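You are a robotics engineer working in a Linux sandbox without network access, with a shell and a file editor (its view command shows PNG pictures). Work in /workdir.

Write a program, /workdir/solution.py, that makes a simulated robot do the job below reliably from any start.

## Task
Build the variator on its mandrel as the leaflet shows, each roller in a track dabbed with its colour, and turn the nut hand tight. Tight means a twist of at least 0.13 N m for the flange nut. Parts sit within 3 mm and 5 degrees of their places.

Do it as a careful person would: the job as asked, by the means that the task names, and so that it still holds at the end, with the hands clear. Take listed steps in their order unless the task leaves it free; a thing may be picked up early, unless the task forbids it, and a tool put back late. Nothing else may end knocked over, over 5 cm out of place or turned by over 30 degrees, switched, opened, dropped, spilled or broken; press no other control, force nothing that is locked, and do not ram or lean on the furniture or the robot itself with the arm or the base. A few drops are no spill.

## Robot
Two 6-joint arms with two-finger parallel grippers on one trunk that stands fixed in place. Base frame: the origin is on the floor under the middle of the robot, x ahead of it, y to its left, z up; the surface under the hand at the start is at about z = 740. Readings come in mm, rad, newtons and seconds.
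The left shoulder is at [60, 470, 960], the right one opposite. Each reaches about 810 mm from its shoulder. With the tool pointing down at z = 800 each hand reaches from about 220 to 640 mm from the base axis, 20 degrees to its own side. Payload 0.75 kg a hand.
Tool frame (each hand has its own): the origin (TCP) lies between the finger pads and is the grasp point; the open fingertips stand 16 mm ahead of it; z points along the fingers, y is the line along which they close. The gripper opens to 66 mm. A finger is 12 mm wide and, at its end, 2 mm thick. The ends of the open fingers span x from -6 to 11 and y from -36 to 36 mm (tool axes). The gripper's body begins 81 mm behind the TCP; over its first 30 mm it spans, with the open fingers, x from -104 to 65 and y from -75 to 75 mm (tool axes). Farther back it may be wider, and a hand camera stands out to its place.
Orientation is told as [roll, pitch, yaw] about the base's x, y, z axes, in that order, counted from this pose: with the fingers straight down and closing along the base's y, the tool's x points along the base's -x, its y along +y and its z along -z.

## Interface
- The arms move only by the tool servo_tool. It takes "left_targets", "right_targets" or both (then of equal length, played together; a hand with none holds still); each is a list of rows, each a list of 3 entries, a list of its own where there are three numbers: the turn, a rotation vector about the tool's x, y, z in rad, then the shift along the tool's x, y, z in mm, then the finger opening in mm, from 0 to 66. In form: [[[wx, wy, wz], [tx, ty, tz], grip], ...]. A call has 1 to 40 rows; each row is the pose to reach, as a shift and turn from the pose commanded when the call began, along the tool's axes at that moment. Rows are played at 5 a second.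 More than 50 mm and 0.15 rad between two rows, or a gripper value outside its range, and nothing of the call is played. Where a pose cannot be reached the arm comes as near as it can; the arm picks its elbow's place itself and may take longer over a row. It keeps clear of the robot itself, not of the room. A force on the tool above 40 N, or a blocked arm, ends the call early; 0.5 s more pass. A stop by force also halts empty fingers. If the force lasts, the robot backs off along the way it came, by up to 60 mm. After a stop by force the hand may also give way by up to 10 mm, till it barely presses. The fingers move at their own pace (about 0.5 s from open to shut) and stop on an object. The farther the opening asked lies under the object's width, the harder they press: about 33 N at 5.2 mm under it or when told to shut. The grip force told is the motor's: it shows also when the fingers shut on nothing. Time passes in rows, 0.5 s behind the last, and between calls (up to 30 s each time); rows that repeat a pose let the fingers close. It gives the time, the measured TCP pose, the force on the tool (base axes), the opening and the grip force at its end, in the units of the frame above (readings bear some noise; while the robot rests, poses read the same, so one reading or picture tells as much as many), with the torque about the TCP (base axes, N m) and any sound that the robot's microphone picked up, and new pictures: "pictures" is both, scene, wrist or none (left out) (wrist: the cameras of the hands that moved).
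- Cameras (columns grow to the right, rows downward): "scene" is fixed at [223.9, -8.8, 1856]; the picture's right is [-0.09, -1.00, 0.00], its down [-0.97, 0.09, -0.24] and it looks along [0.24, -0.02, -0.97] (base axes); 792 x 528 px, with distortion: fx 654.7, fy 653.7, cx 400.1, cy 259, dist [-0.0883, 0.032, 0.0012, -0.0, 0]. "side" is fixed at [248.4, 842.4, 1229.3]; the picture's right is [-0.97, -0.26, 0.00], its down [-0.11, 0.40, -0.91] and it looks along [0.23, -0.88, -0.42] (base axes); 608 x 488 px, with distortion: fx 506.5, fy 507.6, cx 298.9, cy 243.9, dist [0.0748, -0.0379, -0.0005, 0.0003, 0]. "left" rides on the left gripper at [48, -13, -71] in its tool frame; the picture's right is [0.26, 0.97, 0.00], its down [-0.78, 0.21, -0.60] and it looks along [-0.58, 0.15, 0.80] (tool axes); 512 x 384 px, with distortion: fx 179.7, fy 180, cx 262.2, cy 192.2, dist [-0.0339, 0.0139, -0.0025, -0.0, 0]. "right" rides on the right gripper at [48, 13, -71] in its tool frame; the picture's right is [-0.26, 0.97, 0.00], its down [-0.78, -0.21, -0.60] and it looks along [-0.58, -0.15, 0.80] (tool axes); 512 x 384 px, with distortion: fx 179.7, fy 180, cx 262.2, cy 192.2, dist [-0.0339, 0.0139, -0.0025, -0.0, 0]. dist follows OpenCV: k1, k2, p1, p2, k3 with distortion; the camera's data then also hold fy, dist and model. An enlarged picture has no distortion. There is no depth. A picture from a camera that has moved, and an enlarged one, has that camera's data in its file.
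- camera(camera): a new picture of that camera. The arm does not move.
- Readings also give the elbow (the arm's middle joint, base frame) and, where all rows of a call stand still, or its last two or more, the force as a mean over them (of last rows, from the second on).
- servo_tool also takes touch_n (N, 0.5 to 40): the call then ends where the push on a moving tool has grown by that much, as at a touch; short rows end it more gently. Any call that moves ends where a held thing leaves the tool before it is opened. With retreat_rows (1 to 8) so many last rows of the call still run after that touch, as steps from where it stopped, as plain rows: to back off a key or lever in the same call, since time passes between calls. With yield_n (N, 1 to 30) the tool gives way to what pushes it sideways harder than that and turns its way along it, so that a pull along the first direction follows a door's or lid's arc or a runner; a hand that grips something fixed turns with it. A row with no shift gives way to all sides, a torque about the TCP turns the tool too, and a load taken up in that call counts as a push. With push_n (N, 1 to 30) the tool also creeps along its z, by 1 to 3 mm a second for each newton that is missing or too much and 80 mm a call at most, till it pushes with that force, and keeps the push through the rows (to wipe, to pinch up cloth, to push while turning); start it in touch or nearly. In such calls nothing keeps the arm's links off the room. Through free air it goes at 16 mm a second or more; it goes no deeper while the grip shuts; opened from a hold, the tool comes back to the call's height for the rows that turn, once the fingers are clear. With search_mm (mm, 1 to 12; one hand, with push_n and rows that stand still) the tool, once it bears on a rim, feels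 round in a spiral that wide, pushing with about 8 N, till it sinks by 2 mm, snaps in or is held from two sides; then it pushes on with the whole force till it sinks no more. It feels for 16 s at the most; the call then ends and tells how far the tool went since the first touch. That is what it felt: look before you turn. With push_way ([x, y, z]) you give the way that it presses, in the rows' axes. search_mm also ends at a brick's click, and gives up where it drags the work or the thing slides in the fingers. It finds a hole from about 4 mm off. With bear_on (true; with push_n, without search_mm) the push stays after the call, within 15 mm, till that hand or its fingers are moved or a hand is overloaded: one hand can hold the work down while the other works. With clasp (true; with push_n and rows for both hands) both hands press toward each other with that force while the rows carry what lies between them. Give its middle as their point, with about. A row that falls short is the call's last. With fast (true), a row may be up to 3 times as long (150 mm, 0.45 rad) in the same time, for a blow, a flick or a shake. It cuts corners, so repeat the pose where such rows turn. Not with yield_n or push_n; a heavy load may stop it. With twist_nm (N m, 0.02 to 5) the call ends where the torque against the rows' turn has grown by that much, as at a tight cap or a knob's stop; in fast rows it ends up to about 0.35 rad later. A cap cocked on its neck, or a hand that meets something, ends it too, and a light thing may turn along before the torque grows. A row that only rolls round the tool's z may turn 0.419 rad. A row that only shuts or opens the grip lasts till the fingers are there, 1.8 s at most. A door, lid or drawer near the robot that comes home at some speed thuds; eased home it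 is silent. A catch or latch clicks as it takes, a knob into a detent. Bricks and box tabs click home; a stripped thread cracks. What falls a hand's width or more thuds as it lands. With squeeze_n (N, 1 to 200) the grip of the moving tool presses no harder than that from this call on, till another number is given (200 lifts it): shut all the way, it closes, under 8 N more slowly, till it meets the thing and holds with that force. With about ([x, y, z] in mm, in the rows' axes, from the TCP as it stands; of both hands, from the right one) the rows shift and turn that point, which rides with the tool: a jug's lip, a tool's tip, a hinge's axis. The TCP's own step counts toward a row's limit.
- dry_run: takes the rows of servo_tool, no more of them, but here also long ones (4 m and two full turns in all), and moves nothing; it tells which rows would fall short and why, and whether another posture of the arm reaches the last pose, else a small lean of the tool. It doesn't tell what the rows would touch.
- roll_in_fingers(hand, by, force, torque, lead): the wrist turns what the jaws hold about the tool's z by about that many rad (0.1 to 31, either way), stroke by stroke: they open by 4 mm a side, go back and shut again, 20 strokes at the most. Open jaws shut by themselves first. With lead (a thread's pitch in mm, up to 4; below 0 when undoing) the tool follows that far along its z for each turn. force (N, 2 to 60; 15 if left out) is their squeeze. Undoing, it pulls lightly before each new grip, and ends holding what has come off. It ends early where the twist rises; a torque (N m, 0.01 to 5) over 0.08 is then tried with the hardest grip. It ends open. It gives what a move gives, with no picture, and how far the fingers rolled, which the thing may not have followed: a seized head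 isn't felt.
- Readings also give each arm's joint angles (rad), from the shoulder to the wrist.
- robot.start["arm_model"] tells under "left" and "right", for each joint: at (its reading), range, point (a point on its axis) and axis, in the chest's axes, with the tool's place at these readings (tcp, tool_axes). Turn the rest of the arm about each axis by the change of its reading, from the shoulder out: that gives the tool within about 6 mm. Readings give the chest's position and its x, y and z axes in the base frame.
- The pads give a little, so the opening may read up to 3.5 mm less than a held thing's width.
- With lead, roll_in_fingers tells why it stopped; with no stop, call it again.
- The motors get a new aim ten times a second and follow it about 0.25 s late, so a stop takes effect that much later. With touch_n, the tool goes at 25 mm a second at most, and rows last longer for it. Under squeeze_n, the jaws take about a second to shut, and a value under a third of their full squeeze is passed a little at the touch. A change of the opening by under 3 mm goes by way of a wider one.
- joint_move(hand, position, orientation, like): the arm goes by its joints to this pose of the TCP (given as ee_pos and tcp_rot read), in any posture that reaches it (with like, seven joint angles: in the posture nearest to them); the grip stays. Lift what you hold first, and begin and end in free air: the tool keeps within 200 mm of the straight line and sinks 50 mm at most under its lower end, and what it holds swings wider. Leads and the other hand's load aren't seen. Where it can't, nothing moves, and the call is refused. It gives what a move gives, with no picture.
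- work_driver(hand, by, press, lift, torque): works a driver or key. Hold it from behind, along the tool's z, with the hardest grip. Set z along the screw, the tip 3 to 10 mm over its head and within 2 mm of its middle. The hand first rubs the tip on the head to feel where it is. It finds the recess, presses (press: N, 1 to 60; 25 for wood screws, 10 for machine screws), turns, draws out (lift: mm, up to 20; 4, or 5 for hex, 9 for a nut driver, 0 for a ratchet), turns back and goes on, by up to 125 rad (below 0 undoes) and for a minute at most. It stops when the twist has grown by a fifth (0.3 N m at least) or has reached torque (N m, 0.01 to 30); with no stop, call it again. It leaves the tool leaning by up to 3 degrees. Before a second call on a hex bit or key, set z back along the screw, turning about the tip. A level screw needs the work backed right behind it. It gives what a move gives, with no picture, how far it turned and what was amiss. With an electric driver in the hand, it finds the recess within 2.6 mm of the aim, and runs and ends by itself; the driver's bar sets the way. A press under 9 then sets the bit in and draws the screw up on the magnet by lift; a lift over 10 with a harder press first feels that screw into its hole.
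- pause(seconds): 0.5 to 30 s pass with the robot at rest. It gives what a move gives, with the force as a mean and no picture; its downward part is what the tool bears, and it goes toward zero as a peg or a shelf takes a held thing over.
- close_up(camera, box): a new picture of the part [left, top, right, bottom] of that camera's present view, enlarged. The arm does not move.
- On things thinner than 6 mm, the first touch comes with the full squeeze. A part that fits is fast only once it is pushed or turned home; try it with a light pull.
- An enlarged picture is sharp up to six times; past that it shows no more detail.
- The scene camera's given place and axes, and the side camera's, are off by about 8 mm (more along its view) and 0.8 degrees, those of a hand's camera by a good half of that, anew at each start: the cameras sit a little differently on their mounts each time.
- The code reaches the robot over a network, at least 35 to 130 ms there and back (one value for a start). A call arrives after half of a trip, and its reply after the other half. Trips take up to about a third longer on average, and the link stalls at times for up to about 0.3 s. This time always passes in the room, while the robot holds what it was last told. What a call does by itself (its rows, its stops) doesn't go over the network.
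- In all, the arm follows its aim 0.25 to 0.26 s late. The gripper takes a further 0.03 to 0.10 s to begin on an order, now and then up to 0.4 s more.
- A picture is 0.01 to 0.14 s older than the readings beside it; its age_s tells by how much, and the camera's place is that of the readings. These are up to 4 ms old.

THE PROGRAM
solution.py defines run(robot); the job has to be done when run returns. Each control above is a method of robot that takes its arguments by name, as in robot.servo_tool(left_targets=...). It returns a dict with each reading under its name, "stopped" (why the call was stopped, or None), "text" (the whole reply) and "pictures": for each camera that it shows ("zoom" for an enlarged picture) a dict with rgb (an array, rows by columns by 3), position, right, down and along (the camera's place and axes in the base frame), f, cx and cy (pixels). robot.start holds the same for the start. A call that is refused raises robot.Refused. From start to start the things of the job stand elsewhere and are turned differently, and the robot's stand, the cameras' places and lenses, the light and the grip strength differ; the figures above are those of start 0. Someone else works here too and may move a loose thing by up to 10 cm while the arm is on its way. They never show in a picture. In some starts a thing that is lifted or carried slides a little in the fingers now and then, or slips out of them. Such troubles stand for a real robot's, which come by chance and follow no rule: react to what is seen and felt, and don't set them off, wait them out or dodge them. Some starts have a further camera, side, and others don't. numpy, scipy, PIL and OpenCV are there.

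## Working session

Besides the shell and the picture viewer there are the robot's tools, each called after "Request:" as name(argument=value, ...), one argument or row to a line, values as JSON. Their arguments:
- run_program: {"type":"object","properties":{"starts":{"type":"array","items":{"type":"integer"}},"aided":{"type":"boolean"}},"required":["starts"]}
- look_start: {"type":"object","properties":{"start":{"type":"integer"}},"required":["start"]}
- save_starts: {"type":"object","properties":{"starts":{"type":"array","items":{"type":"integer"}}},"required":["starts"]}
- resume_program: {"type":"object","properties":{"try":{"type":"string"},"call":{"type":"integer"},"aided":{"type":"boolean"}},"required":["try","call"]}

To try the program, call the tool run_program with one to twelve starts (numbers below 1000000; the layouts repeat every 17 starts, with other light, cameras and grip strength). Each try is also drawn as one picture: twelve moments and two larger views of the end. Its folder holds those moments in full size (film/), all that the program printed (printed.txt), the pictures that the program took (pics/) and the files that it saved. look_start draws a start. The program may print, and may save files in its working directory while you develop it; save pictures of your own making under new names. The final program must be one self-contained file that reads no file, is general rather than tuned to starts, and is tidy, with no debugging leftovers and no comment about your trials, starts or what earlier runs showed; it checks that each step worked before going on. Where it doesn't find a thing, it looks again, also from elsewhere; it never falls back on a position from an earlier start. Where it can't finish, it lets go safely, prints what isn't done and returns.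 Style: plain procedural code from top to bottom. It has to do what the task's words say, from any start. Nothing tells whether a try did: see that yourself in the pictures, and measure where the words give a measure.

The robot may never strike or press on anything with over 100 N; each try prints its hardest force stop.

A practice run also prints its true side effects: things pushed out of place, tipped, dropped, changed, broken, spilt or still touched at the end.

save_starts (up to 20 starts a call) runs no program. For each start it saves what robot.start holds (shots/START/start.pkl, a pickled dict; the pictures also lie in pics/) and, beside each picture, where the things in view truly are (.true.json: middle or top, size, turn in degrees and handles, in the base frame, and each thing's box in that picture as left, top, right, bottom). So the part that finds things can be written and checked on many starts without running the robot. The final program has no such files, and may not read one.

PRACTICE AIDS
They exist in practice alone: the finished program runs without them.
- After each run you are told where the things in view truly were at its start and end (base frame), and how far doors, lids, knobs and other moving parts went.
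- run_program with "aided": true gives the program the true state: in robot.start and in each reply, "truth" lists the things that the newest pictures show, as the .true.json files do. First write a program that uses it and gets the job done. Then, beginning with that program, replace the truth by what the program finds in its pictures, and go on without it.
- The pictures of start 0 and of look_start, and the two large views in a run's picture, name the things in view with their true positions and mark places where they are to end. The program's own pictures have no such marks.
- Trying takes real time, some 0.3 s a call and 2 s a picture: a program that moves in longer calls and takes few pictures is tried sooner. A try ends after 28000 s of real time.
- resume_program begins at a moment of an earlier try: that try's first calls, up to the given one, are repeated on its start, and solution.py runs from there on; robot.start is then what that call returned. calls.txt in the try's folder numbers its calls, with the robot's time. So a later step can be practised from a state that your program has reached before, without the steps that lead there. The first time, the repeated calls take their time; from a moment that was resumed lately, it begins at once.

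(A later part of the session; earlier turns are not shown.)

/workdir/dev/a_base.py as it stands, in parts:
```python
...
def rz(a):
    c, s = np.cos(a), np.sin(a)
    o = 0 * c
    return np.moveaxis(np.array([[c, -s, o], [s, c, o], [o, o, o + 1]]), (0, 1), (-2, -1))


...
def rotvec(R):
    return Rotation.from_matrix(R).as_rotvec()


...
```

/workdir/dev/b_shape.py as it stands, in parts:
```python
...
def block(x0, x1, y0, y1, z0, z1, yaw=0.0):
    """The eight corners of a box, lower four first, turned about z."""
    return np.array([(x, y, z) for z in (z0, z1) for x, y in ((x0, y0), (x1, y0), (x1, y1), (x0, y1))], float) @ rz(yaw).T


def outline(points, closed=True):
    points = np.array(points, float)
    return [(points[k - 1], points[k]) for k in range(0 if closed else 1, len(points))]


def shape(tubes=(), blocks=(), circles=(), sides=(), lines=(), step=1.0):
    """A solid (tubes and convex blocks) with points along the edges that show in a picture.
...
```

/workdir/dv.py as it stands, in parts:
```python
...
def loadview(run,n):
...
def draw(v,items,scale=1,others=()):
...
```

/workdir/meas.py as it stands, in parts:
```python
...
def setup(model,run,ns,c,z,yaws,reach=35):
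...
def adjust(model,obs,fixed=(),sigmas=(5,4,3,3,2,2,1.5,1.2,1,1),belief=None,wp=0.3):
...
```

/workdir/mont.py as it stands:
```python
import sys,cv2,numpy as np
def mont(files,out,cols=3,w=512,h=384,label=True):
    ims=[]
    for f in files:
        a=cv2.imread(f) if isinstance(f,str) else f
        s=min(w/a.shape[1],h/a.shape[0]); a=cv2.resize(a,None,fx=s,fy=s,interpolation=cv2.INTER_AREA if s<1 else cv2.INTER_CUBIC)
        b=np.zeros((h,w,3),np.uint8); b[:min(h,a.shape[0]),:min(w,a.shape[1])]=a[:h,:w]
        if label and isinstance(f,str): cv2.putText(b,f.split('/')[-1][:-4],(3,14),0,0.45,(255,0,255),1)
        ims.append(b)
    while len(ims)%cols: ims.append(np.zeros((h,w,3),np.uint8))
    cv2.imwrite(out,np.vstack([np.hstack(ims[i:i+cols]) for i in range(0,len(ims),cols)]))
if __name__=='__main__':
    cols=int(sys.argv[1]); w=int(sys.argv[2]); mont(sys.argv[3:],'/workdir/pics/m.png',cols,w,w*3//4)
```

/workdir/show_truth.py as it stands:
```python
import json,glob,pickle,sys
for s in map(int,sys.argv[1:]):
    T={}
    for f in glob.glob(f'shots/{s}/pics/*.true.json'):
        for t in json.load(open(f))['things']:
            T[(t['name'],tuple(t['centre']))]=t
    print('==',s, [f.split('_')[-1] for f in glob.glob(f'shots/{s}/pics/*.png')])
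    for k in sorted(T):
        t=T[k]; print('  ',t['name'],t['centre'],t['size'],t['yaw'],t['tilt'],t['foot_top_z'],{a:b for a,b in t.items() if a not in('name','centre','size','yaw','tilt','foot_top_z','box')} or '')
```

View /workdir/pics/m.png

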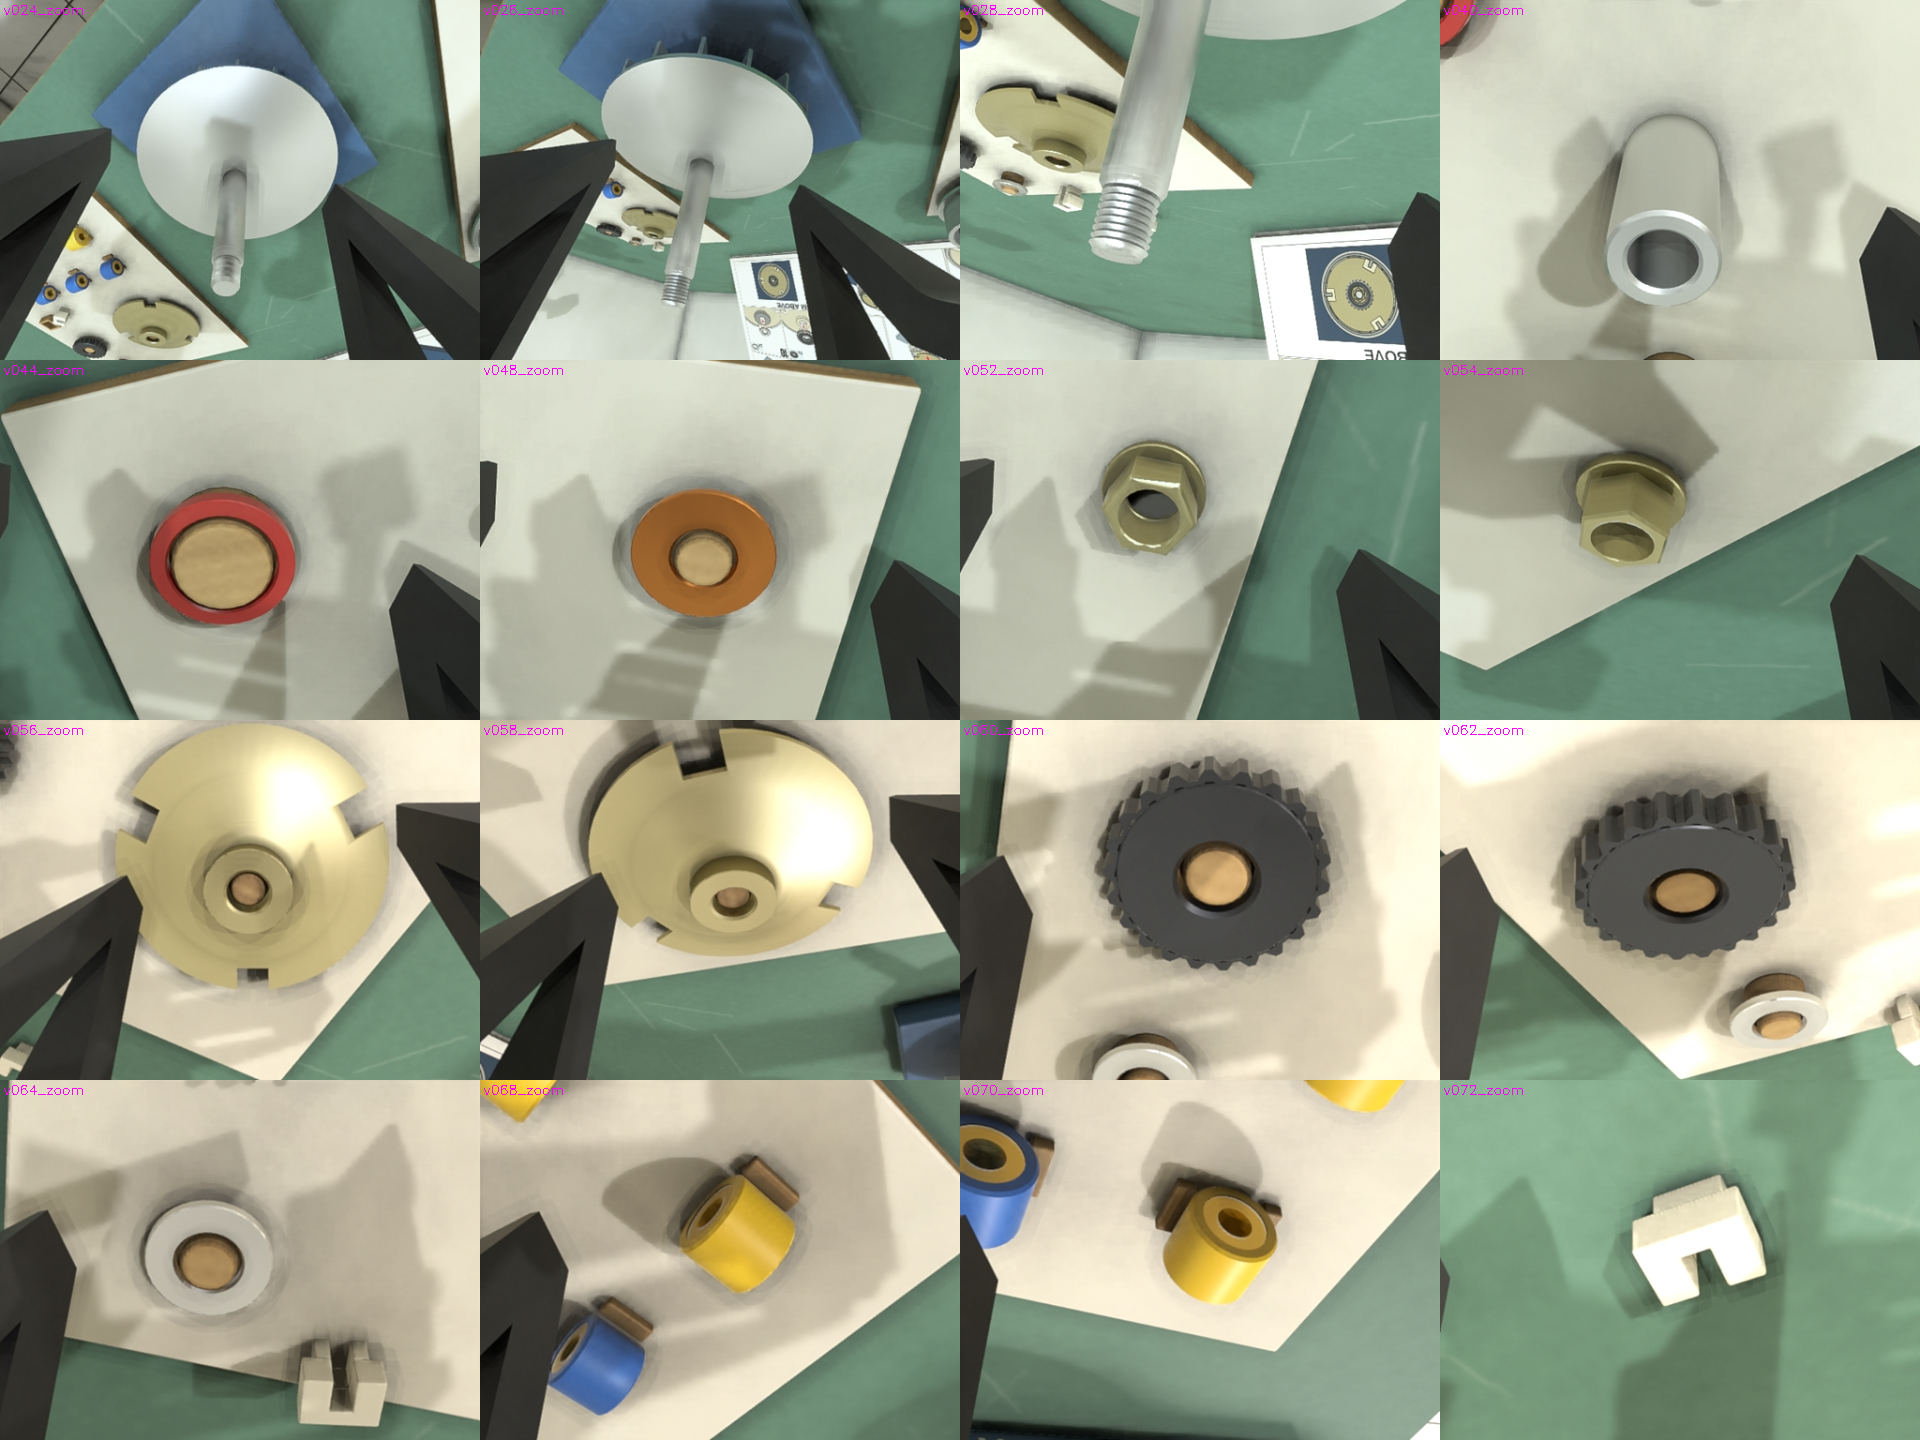

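```bash
cd /workdir; python3 mont.py 3 640 runs/002_start15/pics/00[1-9]_zoom.png; python3 show_truth.py 0 1 7 9 11 | cut -c1-110
```

```text
== 0 ['scene.png', 'left.png', 'right.png', 'side.png']
   blue roller [428.0, -256.0, 758.0] [18.0, 18.0, 14.0] -180.0 90 [749.0, 767.0] 
   blue roller [428.0, -208.0, 758.0] [18.0, 18.0, 14.0] -180.0 90 [749.0, 767.0] 
   blue roller [428.0, -160.0, 758.0] [18.0, 18.0, 14.0] -180.0 90 [749.0, 767.0] 
   copper shim [374.0, 309.0, 758.0] [33.0, 33.0, 2.0] -86.0 0 [757.0, 759.0] 
   nylon slider [311.0, -89.0, 747.0] [13.0, 18.0, 15.0] 126.0 0 [740.0, 755.0] 
   nylon slider [563.0, -363.0, 747.0] [13.0, 18.0, 15.0] -116.0 180 [740.0, 755.0] 
   nylon slider [600.0, -388.0, 747.0] [13.0, 18.0, 15.0] 100.0 0 [740.0, 755.0] 
   pulley boss [537.0, 346.0, 772.0] [24.0, 24.0, 46.0] 48.0 0 [749.0, 795.0] 
   ramp plate [366.0, -383.0, 754.0] [100.0, 100.0, 18.0] 72.0 6 [739.0, 769.0] 
   red restrictor ring [384.0, 170.0, 759.0] [33.0, 33.0, 4.0] -86.0 0 [757.0, 761.0] 
   sliding pulley face [593.0, 228.0, 771.0] [118.0, 118.0, 45.0] -95.0 0 [749.0, 794.0] 
   starter gear [533.0, -298.0, 758.0] [41.0, 41.0, 7.0] -90.0 0 [755.0, 762.0] 
   variator mandrel [533.0, 18.0, 809.0] [150.0, 130.0, 138.0] -151.0 0 [740.0, 877.0] 
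   yellow roller [383.0, -256.0, 758.0] [18.0, 18.0, 14.0] -180.0 90 [749.0, 767.0] 
   yellow roller [383.0, -208.0, 758.0] [18.0, 18.0, 14.0] -180.0 90 [749.0, 767.0] 
   yellow roller [383.0, -160.0, 758.0] [18.0, 18.0, 14.0] -180.0 90 [749.0, 767.0] 
== 1 ['scene.png', 'left.png', 'right.png', 'side.png']
   blue roller [493.0, -81.0, 758.0] [18.0, 18.0, 14.0] -177.0 90 [749.0, 767.0] 
   blue roller [495.0, -129.0, 758.0] [18.0, 18.0, 14.0] -177.0 90 [749.0, 767.0] 
   blue roller [497.0, -177.0, 758.0] [18.0, 18.0, 14.0] -177.0 90 [749.0, 767.0] 
   copper shim [431.0, 468.0, 758.0] [33.0, 33.0, 2.0] -89.0 0 [757.0, 759.0] 
   nylon slider [386.0, -93.0, 746.0] [13.0, 18.0, 15.0] -172.0 90 [740.0, 753.0] 
   nylon slider [397.0, -133.0, 746.0] [13.0, 18.0, 15.0] 34.0 90 [740.0, 753.0] 
   nylon slider [727.0, -201.0, 747.0] [13.0, 18.0, 15.0] 53.0 0 [740.0, 755.0] 
   pulley boss [527.0, 197.0, 763.0] [24.0, 24.0, 46.0] -114.0 0 [740.0, 786.0] 
   ramp plate [641.0, -33.0, 758.0] [100.0, 100.0, 18.0] 38.0 10 [736.0, 779.0] 
   red restrictor ring [435.0, 328.0, 759.0] [33.0, 33.0, 4.0] -89.0 0 [757.0, 761.0] 
   sliding pulley face [480.0, 68.0, 762.0] [118.0, 118.0, 45.0] 163.0 0 [740.0, 785.0] 
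   starter gear [603.0, -215.0, 758.0] [41.0, 41.0, 7.0] -87.0 0 [755.0, 762.0] 
   variator mandrel [652.0, 136.0, 809.0] [150.0, 130.0, 138.0] 91.0 0 [740.0, 877.0] 
   yellow roller [448.0, -83.0, 758.0] [18.0, 18.0, 14.0] -177.0 90 [749.0, 767.0] 
   yellow roller [450.0, -131.0, 758.0] [18.0, 18.0, 14.0] -177.0 90 [749.0, 767.0] 
   yellow roller [452.0, -179.0, 758.0] [18.0, 18.0, 14.0] -177.0 90 [749.0, 767.0] 
== 7 ['scene.png', 'left.png', 'right.png', 'side.png']
   blue roller [377.0, -144.0, 758.0] [18.0, 18.0, 14.0] -176.0 90 [749.0, 767.0] 
   blue roller [380.0, -192.0, 758.0] [18.0, 18.0, 14.0] -176.0 90 [749.0, 767.0] 
   blue roller [383.0, -240.0, 758.0] [18.0, 18.0, 14.0] -176.0 90 [749.0, 767.0] 
   copper shim [353.0, 382.0, 758.0] [33.0, 33.0, 2.0] -90.0 0 [757.0, 759.0] 
   nylon slider [548.0, -307.0, 756.0] [13.0, 18.0, 15.0] 67.0 0 [749.0, 764.0] 
   nylon slider [610.0, -183.0, 747.0] [13.0, 18.0, 15.0] 62.0 0 [740.0, 755.0] 
   nylon slider [649.0, -277.0, 747.0] [13.0, 18.0, 15.0] 1.0 0 [740.0, 755.0] 
   pulley boss [418.0, 454.0, 763.0] [24.0, 24.0, 46.0] -46.0 0 [740.0, 786.0] 
   ramp plate [480.0, -165.0, 764.0] [100.0, 100.0, 18.0] -86.0 0 [755.0, 773.0] 
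   red restrictor ring [353.0, 242.0, 759.0] [33.0, 33.0, 4.0] -90.0 0 [757.0, 761.0] 
   sliding pulley face [454.0, 187.0, 768.0] [118.0, 118.0, 45.0] -98.0 16 [728.0, 808.0] 
   starter gear [491.0, -275.0, 758.0] [41.0, 41.0, 7.0] -86.0 0 [755.0, 762.0] 
   variator mandrel [505.0, 27.0, 809.0] [150.0, 130.0, 138.0] -99.0 0 [740.0, 877.0] 
   yellow roller [332.0, -148.0, 758.0] [18.0, 18.0, 14.0] -176.0 90 [749.0, 767.0] 
   yellow roller [335.0, -195.0, 758.0] [18.0, 18.0, 14.0] -176.0 90 [749.0, 767.0] 
   yellow roller [338.0, -243.0, 758.0] [18.0, 18.0, 14.0] -176.0 90 [749.0, 767.0] 
== 9 ['scene.png', 'left.png', 'right.png', 'side.png']
   blue roller [493.0, -164.0, 758.0] [18.0, 18.0, 14.0] -180.0 90 [749.0, 767.0] 
   blue roller [493.0, -116.0, 758.0] [18.0, 18.0, 14.0] -180.0 90 [749.0, 767.0] 
   blue roller [493.0, -68.0, 758.0] [18.0, 18.0, 14.0] -180.0 90 [749.0, 767.0] 
   copper shim [467.0, 437.0, 758.0] [33.0, 33.0, 2.0] -85.0 0 [757.0, 759.0] 
   nylon slider [424.0, 81.0, 747.0] [13.0, 18.0, 15.0] 64.0 0 [740.0, 755.0] 
   nylon slider [492.0, -298.0, 747.0] [13.0, 18.0, 15.0] 116.0 0 [740.0, 755.0] 
   nylon slider [538.0, -263.0, 747.0] [13.0, 18.0, 15.0] -154.0 0 [740.0, 755.0] 
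   pulley boss [397.0, 506.0, 752.0] [24.0, 24.0, 46.0] -172.0 90 [739.0, 765.0] 
   ramp plate [593.0, -36.0, 758.0] [100.0, 100.0, 18.0] -164.0 0 [749.0, 767.0] 
   red restrictor ring [479.0, 297.0, 759.0] [33.0, 33.0, 4.0] -85.0 0 [757.0, 761.0] 
   sliding pulley face [429.0, 188.0, 762.0] [118.0, 118.0, 45.0] 174.0 0 [740.0, 785.0] 
   starter gear [598.0, -206.0, 758.0] [41.0, 41.0, 7.0] -90.0 0 [755.0, 762.0] 
   variator mandrel [632.0, 138.0, 809.0] [150.0, 130.0, 138.0] -57.0 0 [740.0, 877.0] 
   yellow roller [448.0, -164.0, 758.0] [18.0, 18.0, 14.0] -180.0 90 [749.0, 767.0] 
   yellow roller [448.0, -116.0, 758.0] [18.0, 18.0, 14.0] -180.0 90 [749.0, 767.0] 
   yellow roller [448.0, -68.0, 758.0] [18.0, 18.0, 14.0] -180.0 90 [749.0, 767.0] 
== 11 ['scene.png', 'left.png', 'right.png', 'side.png']
   blue roller [443.0, -214.0, 758.0] [18.0, 18.0, 14.0] 180.0 90 [749.0, 767.0] 
   blue roller [443.0, -166.0, 758.0] [18.0, 18.0, 14.0] 180.0 90 [749.0, 767.0] 
   blue roller [443.0, -118.0, 758.0] [18.0, 18.0, 14.0] 180.0 90 [749.0, 767.0] 
   copper shim [432.0, 393.0, 758.0] [33.0, 33.0, 2.0] -97.0 0 [757.0, 759.0] 
   nylon slider [342.0, -99.0, 747.0] [13.0, 18.0, 15.0] 114.0 0 [740.0, 755.0] 
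   nylon slider [434.0, -66.0, 746.0] [13.0, 18.0, 15.0] -104.0 90 [740.0, 753.0] 
   nylon slider [616.0, -62.0, 749.0] [13.0, 18.0, 15.0] -45.0 90 [740.0, 758.0] 
   pulley boss [340.0, 331.0, 763.0] [24.0, 24.0, 46.0] 107.0 0 [740.0, 786.0] 
   ramp plate [691.0, -292.0, 754.0] [100.0, 100.0, 18.0] -115.0 5 [738.0, 769.0] 
   red restrictor ring [415.0, 254.0, 759.0] [33.0, 33.0, 4.0] -97.0 0 [757.0, 761.0] 
   sliding pulley face [615.0, 313.0, 771.0] [118.0, 118.0, 45.0] 6.0 0 [749.0, 794.0] 
   starter gear [548.0, -256.0, 758.0] [41.0, 41.0, 7.0] -90.0 0 [755.0, 762.0] 
   variator mandrel [466.0, 61.0, 809.0] [150.0, 130.0, 138.0] -17.0 0 [740.0, 877.0] 
   yellow roller [398.0, -214.0, 758.0] [18.0, 18.0, 14.0] 180.0 90 [749.0, 767.0] 
   yellow roller [398.0, -166.0, 758.0] [18.0, 18.0, 14.0] 180.0 90 [749.0, 767.0] 
   yellow roller [398.0, -118.0, 758.0] [18.0, 18.0, 14.0] 180.0 90 [749.0, 767.0] 
```

View /workdir/pics/m.png

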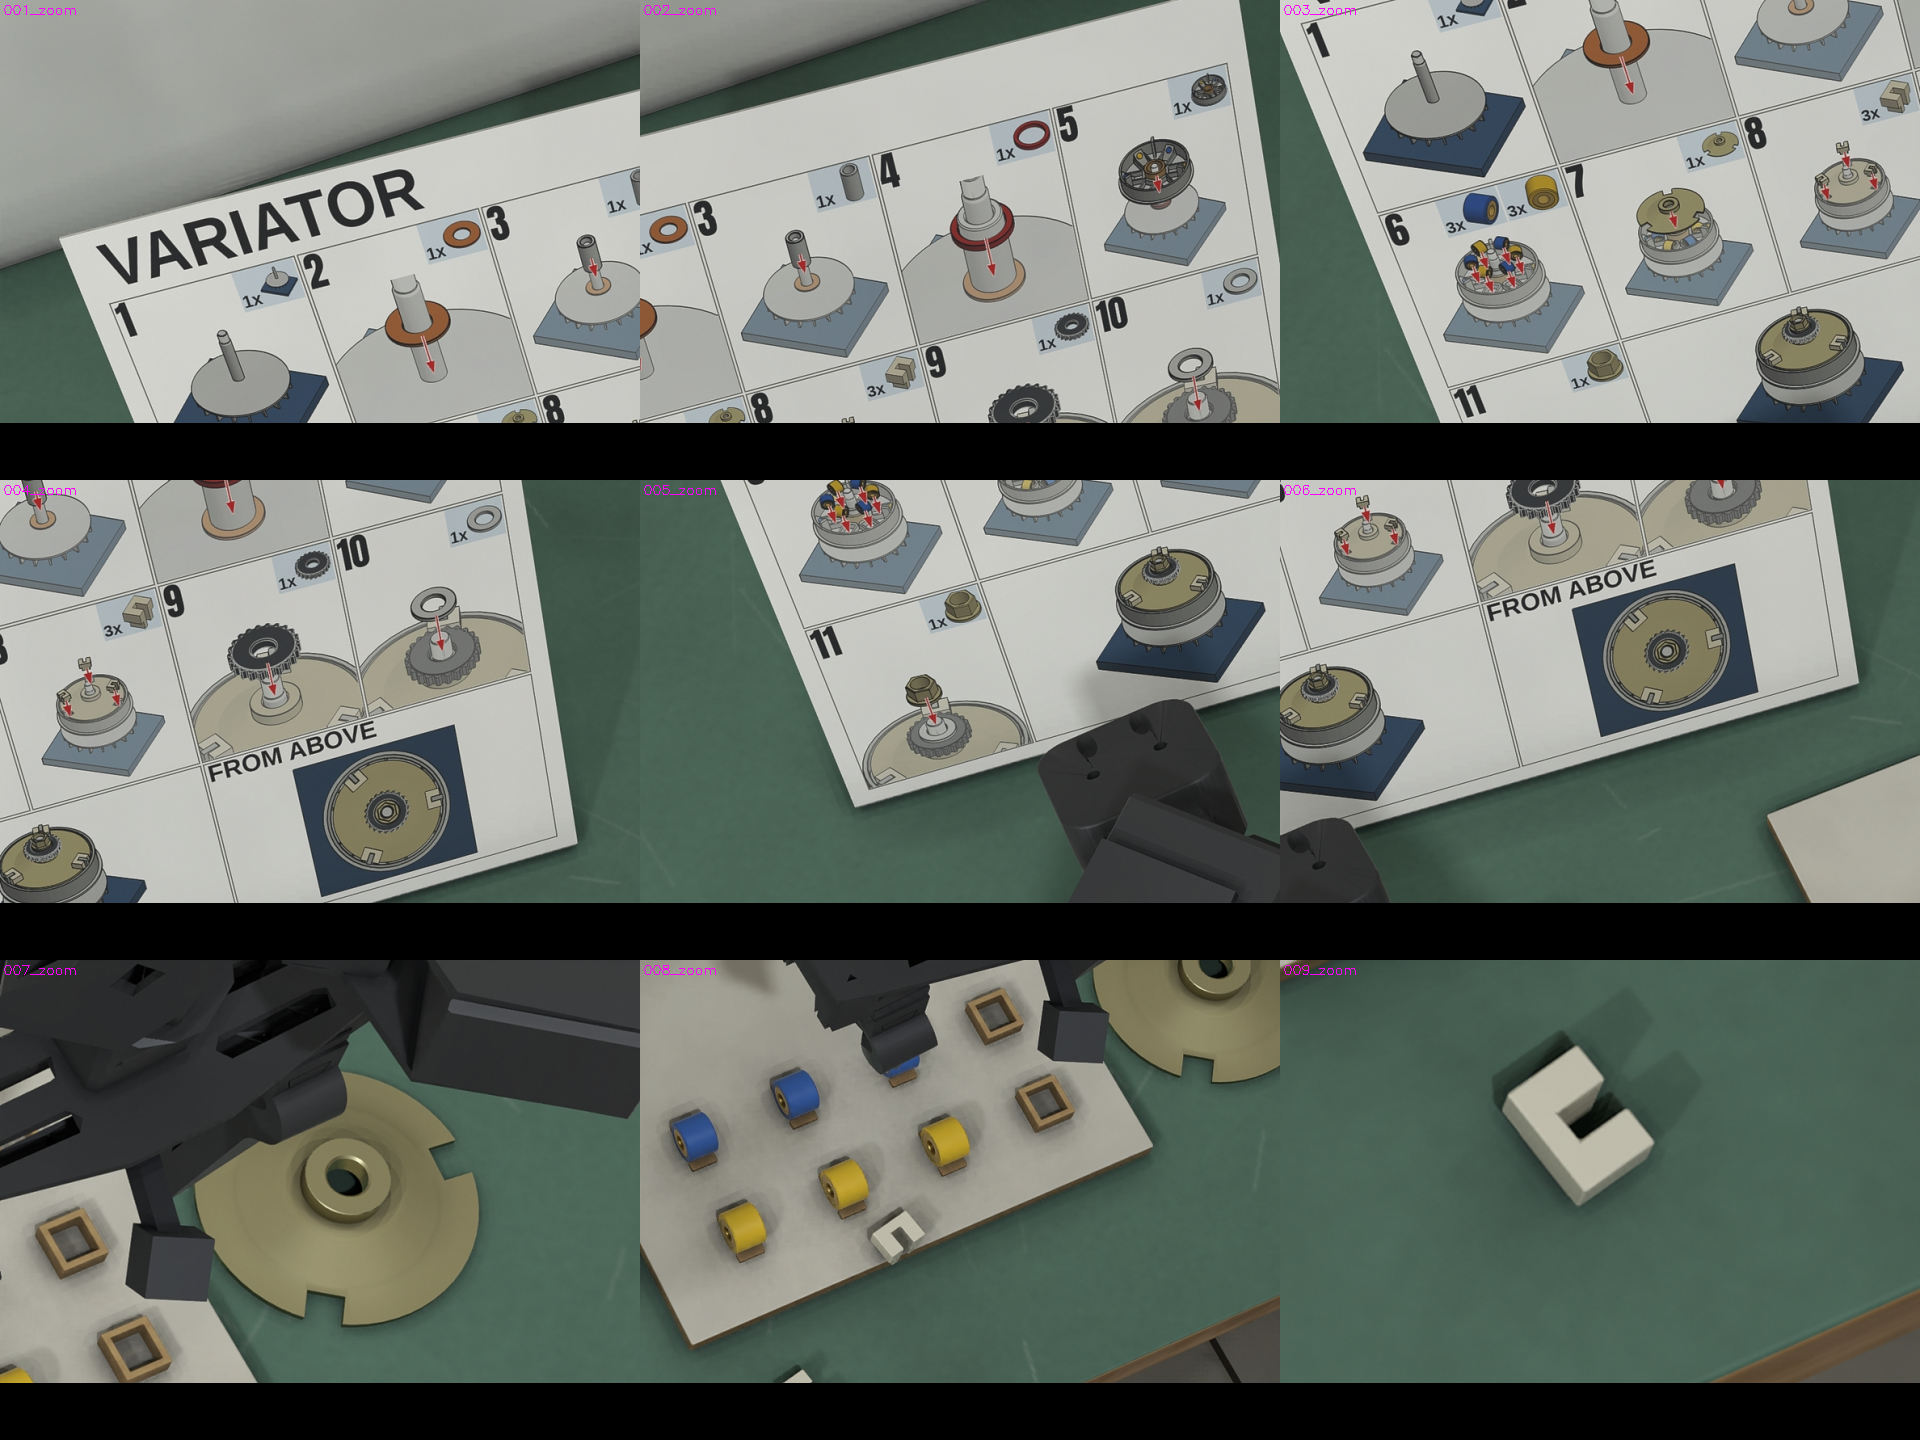

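```bash
cd /workdir; cat > m2.py <<'E'
from meas import *
o=setup(pulley,A,[13,19,30,32,34,36],(550,175),749,[56,116],reach=30)+setup(pulley,B,[7,13,24,26,28,30],(615,313),749,[6,66],reach=30)
m=adjust(pulley,o,fixed=('Rf','f0'))
pickle.dump([(v['name'],T) for v,T in o],open('pul.pkl','wb'))
for v,T in o: print(v['name'],T[:3,3],np.degrees(rotvec(T[:3,:3])))
mont([draw(v,[(m,T)],2) for v,T in [o[1],o[2],o[3],o[8]]],'pics/m.png',2,1000,750)
E
python3 m2.py
```

```text
13/13 0.58 [10.11 14.7   2.8 ] [ 0.2  -0.92 56.44]
13/19 0.64 [-8.19 15.56 -8.22] [-0.1   0.3  55.81]
13/30 0.55 [ 3.95 -3.65 -3.02] [-1.4  -3.36 53.43]
13/32 0.43 [-4.93  0.89 -5.47] [  0.12  -1.17 118.85]
13/34 0.66 [ 9.34 -3.74  5.67] [ 0.74 -1.82 53.32]
13/36 0.63 [ -1.45 -13.75  -0.6 ] [ 1.69 -0.95 52.43]
11/7 0.66 [-11.33 -13.82  -7.92] [ 0.01 -0.21  5.53]
11/13 0.47 [-0.68 -3.51 -7.49] [ 0.22 -0.28  6.05]
11/24 0.6 [0.02 0.25 3.13] [ 2.44 -2.67  3.53]
11/26 0.58 [ 0.99  8.79 -2.92] [ 3.49 -3.02  4.16]
11/28 0.44 [ 8.98 -5.77  3.4 ] [ 2.74 -2.42  4.31]
11/30 0.65 [ -5.67 -11.93   6.41] [ 2.12 -2.62  1.98]
pulley Ri=52.08 Ro=55.37 zr=36.21 Rf=59.00 f0=11.00 f1=13.66 hi=12.39 ho=16.43 hz=33.28 r0=42.58 r1=52.82 rw=1.90 rz=45.25 dr=45.90 dz=25.12 dd=4.67 da=7.52 [0.76 0.82 0.76 0.29 0.81 0.81 0.78 0.5  0.75 0.73 0.36 0.79]
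13/13 [555.44 195.55 757.42] [-0.26 -1.17 56.21]
13/19 [546.12 182.56 746.53] [ 0.13  0.39 55.82]
13/30 [552.9  171.94 748.88] [ 1.21 -2.14 53.68]
13/32 [545.11 175.5  744.66] [  0.66  -0.   118.86]
13/34 [558.77 170.66 756.14] [ 0.74 -2.33 53.52]
13/36 [547.32 161.94 750.35] [ 1.22 -1.57 52.38]
11/7 [606.56 302.25 751.07] [-0.67  0.28  5.66]
11/13 [612.65 310.8  744.33] [-0.87 -1.42  6.49]
11/24 [614.59 313.18 753.89] [ 2.41 -3.48  3.64]
11/26 [615.49 322.32 747.67] [ 3.   -2.86  4.1 ]
11/28 [622.72 305.79 754.56] [ 2.61 -2.35  4.37]
11/30 [608.1  301.25 756.8 ] [ 1.92 -3.05  2.23]
```

View /workdir/pics/m.png

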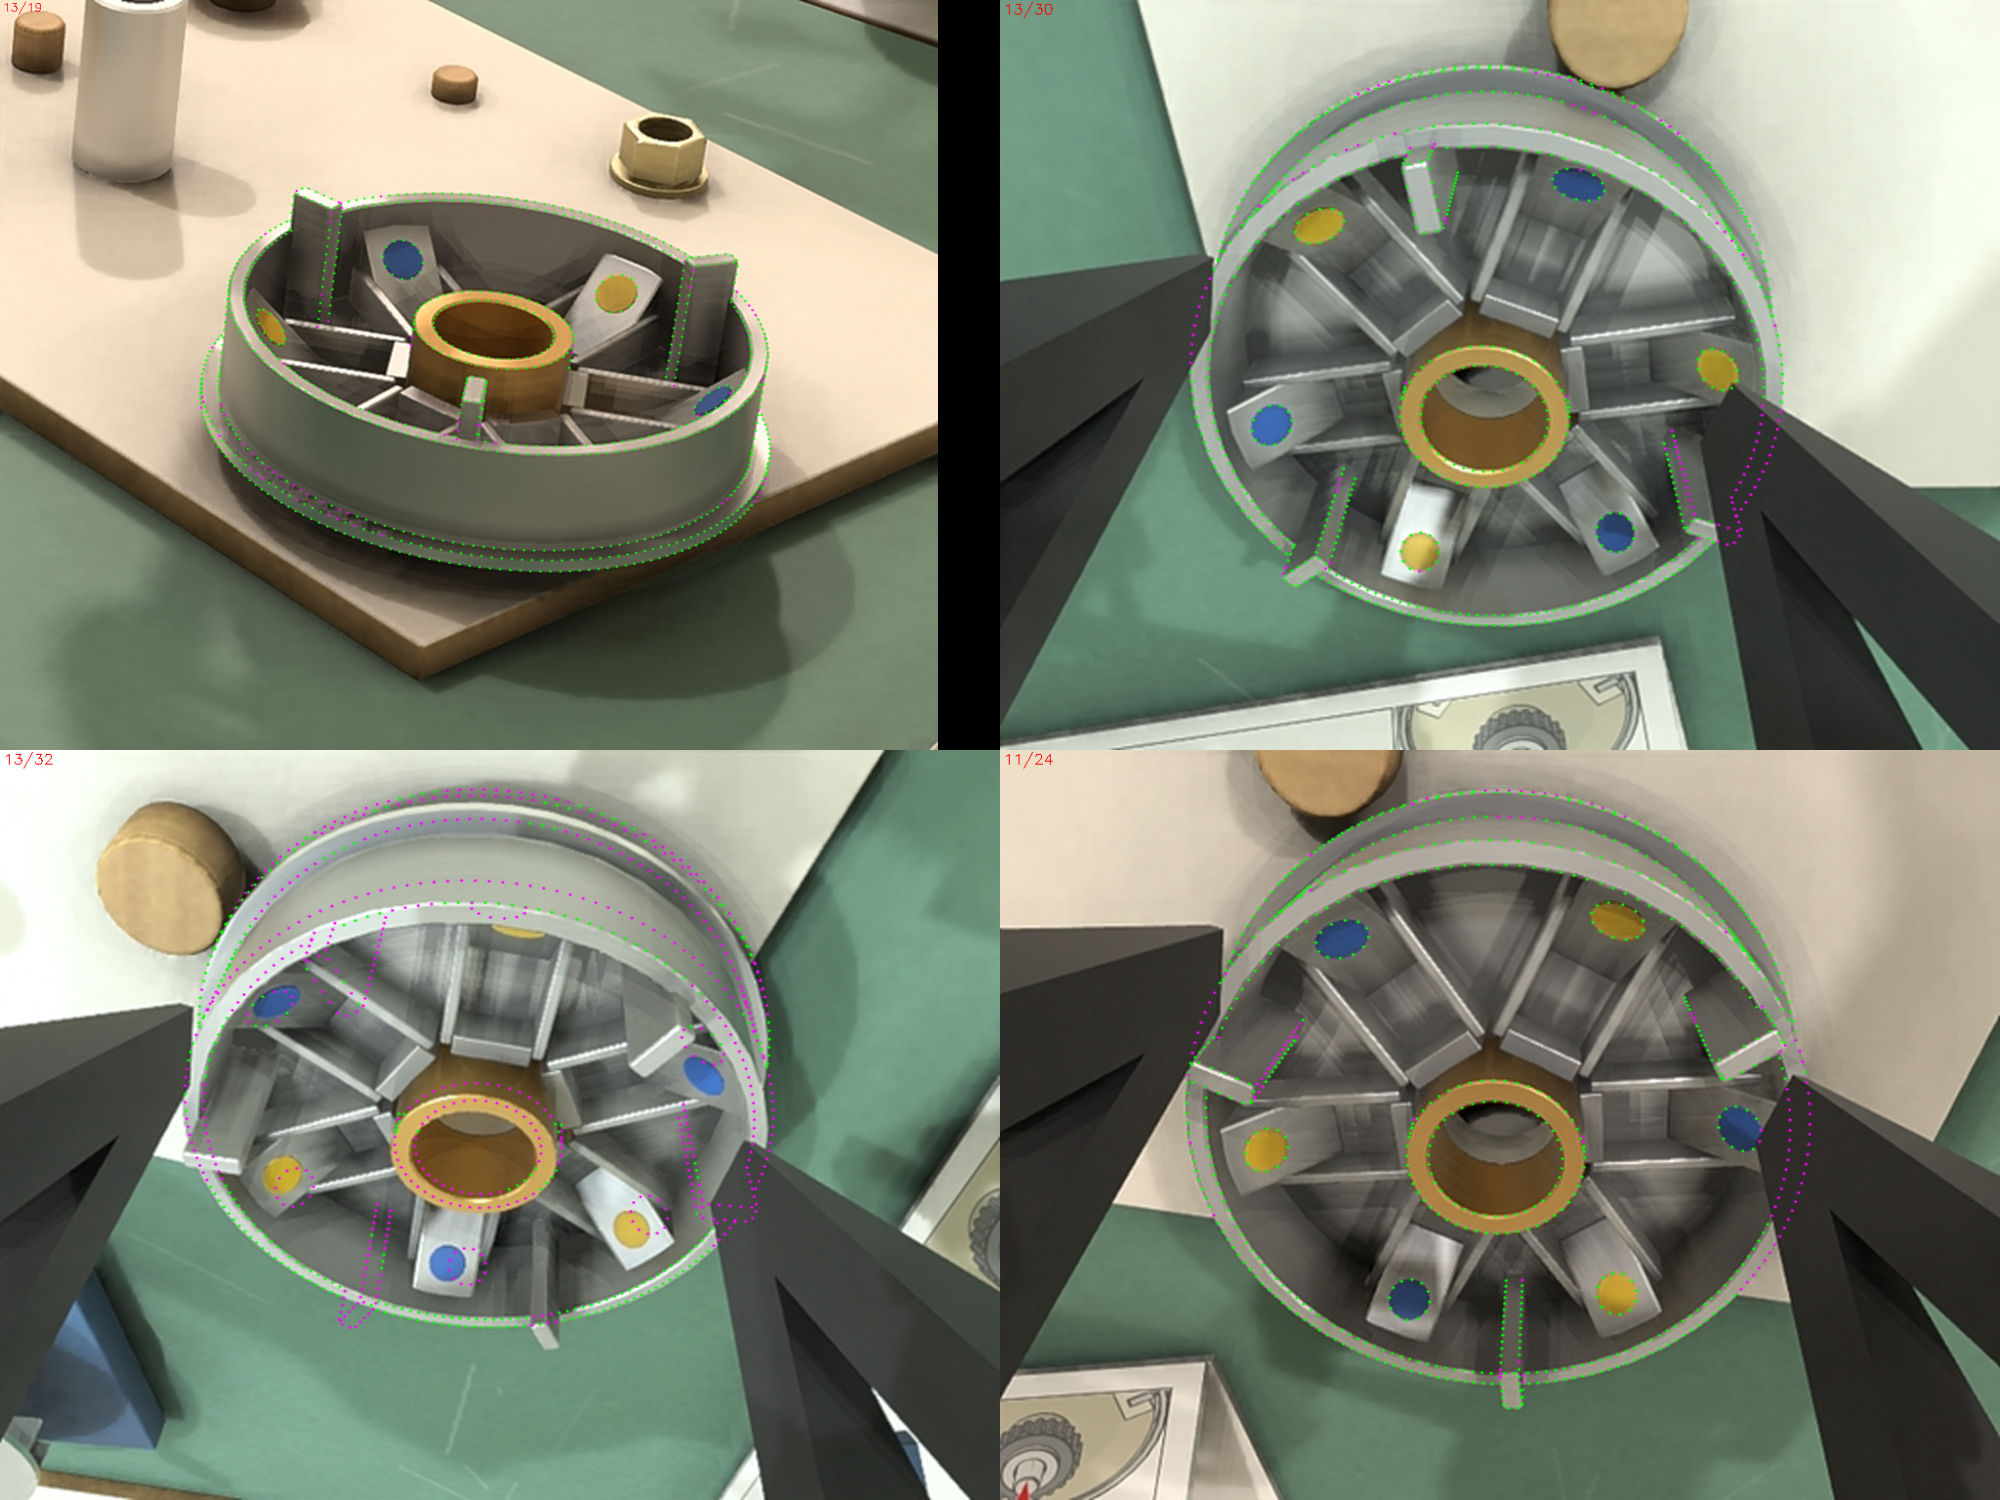

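```bash
cd /workdir; cat > m2.py <<'E'
from meas import *
def pulley2(p):
    ribs=[block(p['r0'],p['r1'],-p['rw'],p['rw'],15,p['rz'],k*third) for k in range(3)]
    lines=[e for b in ribs for e in b[BLOCK_EDGES[[4,5,6,7,8,11]]]]
    bl=[]
    for k in range(6):
        a=np.pi/6+k*np.pi/3; t=np.arange(12)*np.pi/6
        lines+=outline((np.stack([p['dr']+p['dd']*np.cos(t)*np.cos(p['da']/10),p['dd']*np.sin(t),p['dz']+p['dd']*np.cos(t)*np.sin(p['da']/10)],1))@rz(a).T)
        for s in (-1,1):
            b=block(p['w0'],p['w1'],s*p['wi'],s*p['wo'],8,p['tz'],a); bl.append(b); lines+=list(b[BLOCK_EDGES[[4,6,7]]])
        b=block(p['i0'],p['i1'],-p['iw'],p['iw'],8,p['iz'],a); bl.append(b); lines+=list(b[BLOCK_EDGES[[4,5,6,7]]])
        sl=np.tan(p['da']/10); z=lambda r:p['dz']-0.2+(r-p['dr'])*sl
        r0=p['dr']+(p['fz']-p['dz']+0.2)/sl
        b=block(r0,p['r2'],-p['pw'],p['pw'],5,0); b[4:,2]=z(b[4:,0]); b=b@rz(a).T; bl.append(b); lines+=list(b[BLOCK_EDGES[[4,5,6,7]]])
    return shape(tubes=[(p['Ri'],p['Ro'],12,p['zr']),(53,p['Rf'],p['f0'],p['f1']),(p['hi'],p['ho'],0,p['hz'])],blocks=ribs+bl,
      circles=[(p['Ri'],p['zr']),(p['Ro'],p['zr']),(p['Rf'],p['f0']),(p['Rf'],p['f1']),(p['Ro'],p['f1']),(p['hi'],p['hz']),(p['ho'],p['hz']),(p['hi'],p['hb'])],sides=[(p['Ro'],p['f1'],p['zr']),(p['ho'],20,p['hz'])],lines=lines,step=1.5)
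pulley2.p=dict(Ri=52.08,Ro=55.37,zr=36.21,Rf=59.00,f0=11.00,f1=13.66,hi=12.39,ho=16.43,hz=33.28,r0=42.58,r1=52.82,rw=1.90,rz=45.25,dr=45.90,dz=25.12,dd=4.67,da=7.52,
  w0=18,w1=49,wi=8,wo=9.5,tz=19,i0=17.5,i1=20,iw=7.5,iz=19,fz=12,r2=51,pw=7.3,hb=0)
P=dict(pickle.load(open('pul.pkl','rb')))
o=[[loadview(r,n),P[f'{r[-2:]}/{n}']] for r,ns in((A,[13,19,30,34,36]),(B,[7,24,26,30])) for n in ns]
m=adjust(pulley2,o,fixed=('Rf','f0','w1'),sigmas=(4,4,3,3,3,2,2,1.5,1.2,1,1))
mont([draw(v,[(m,T)],2) for v,T in [o[1],o[2],o[3],o[6]]],'pics/m.png',2,1000,750)
E
python3 m2.py
```

```text
Traceback (most recent call last):
  File "/workdir/m2.py", line 21, in <module>
    m=adjust(pulley2,o,fixed=('Rf','f0','w1'),sigmas=(4,4,3,3,3,2,2,1.5,1.2,1,1))
  File "/workdir/meas.py", line 46, in adjust
    K=np.stack([(((edge_points(mm,eye)[0]-X)[ok]/e)@T[:3,:3].T*J[:,:3]).sum(1) for mm,e in ms],1)
                   ~~~~~~~~~~~~~~~~~~~~~~^~
ValueError: operands could not be broadcast together with shapes (2623,3) (2619,3) 
```

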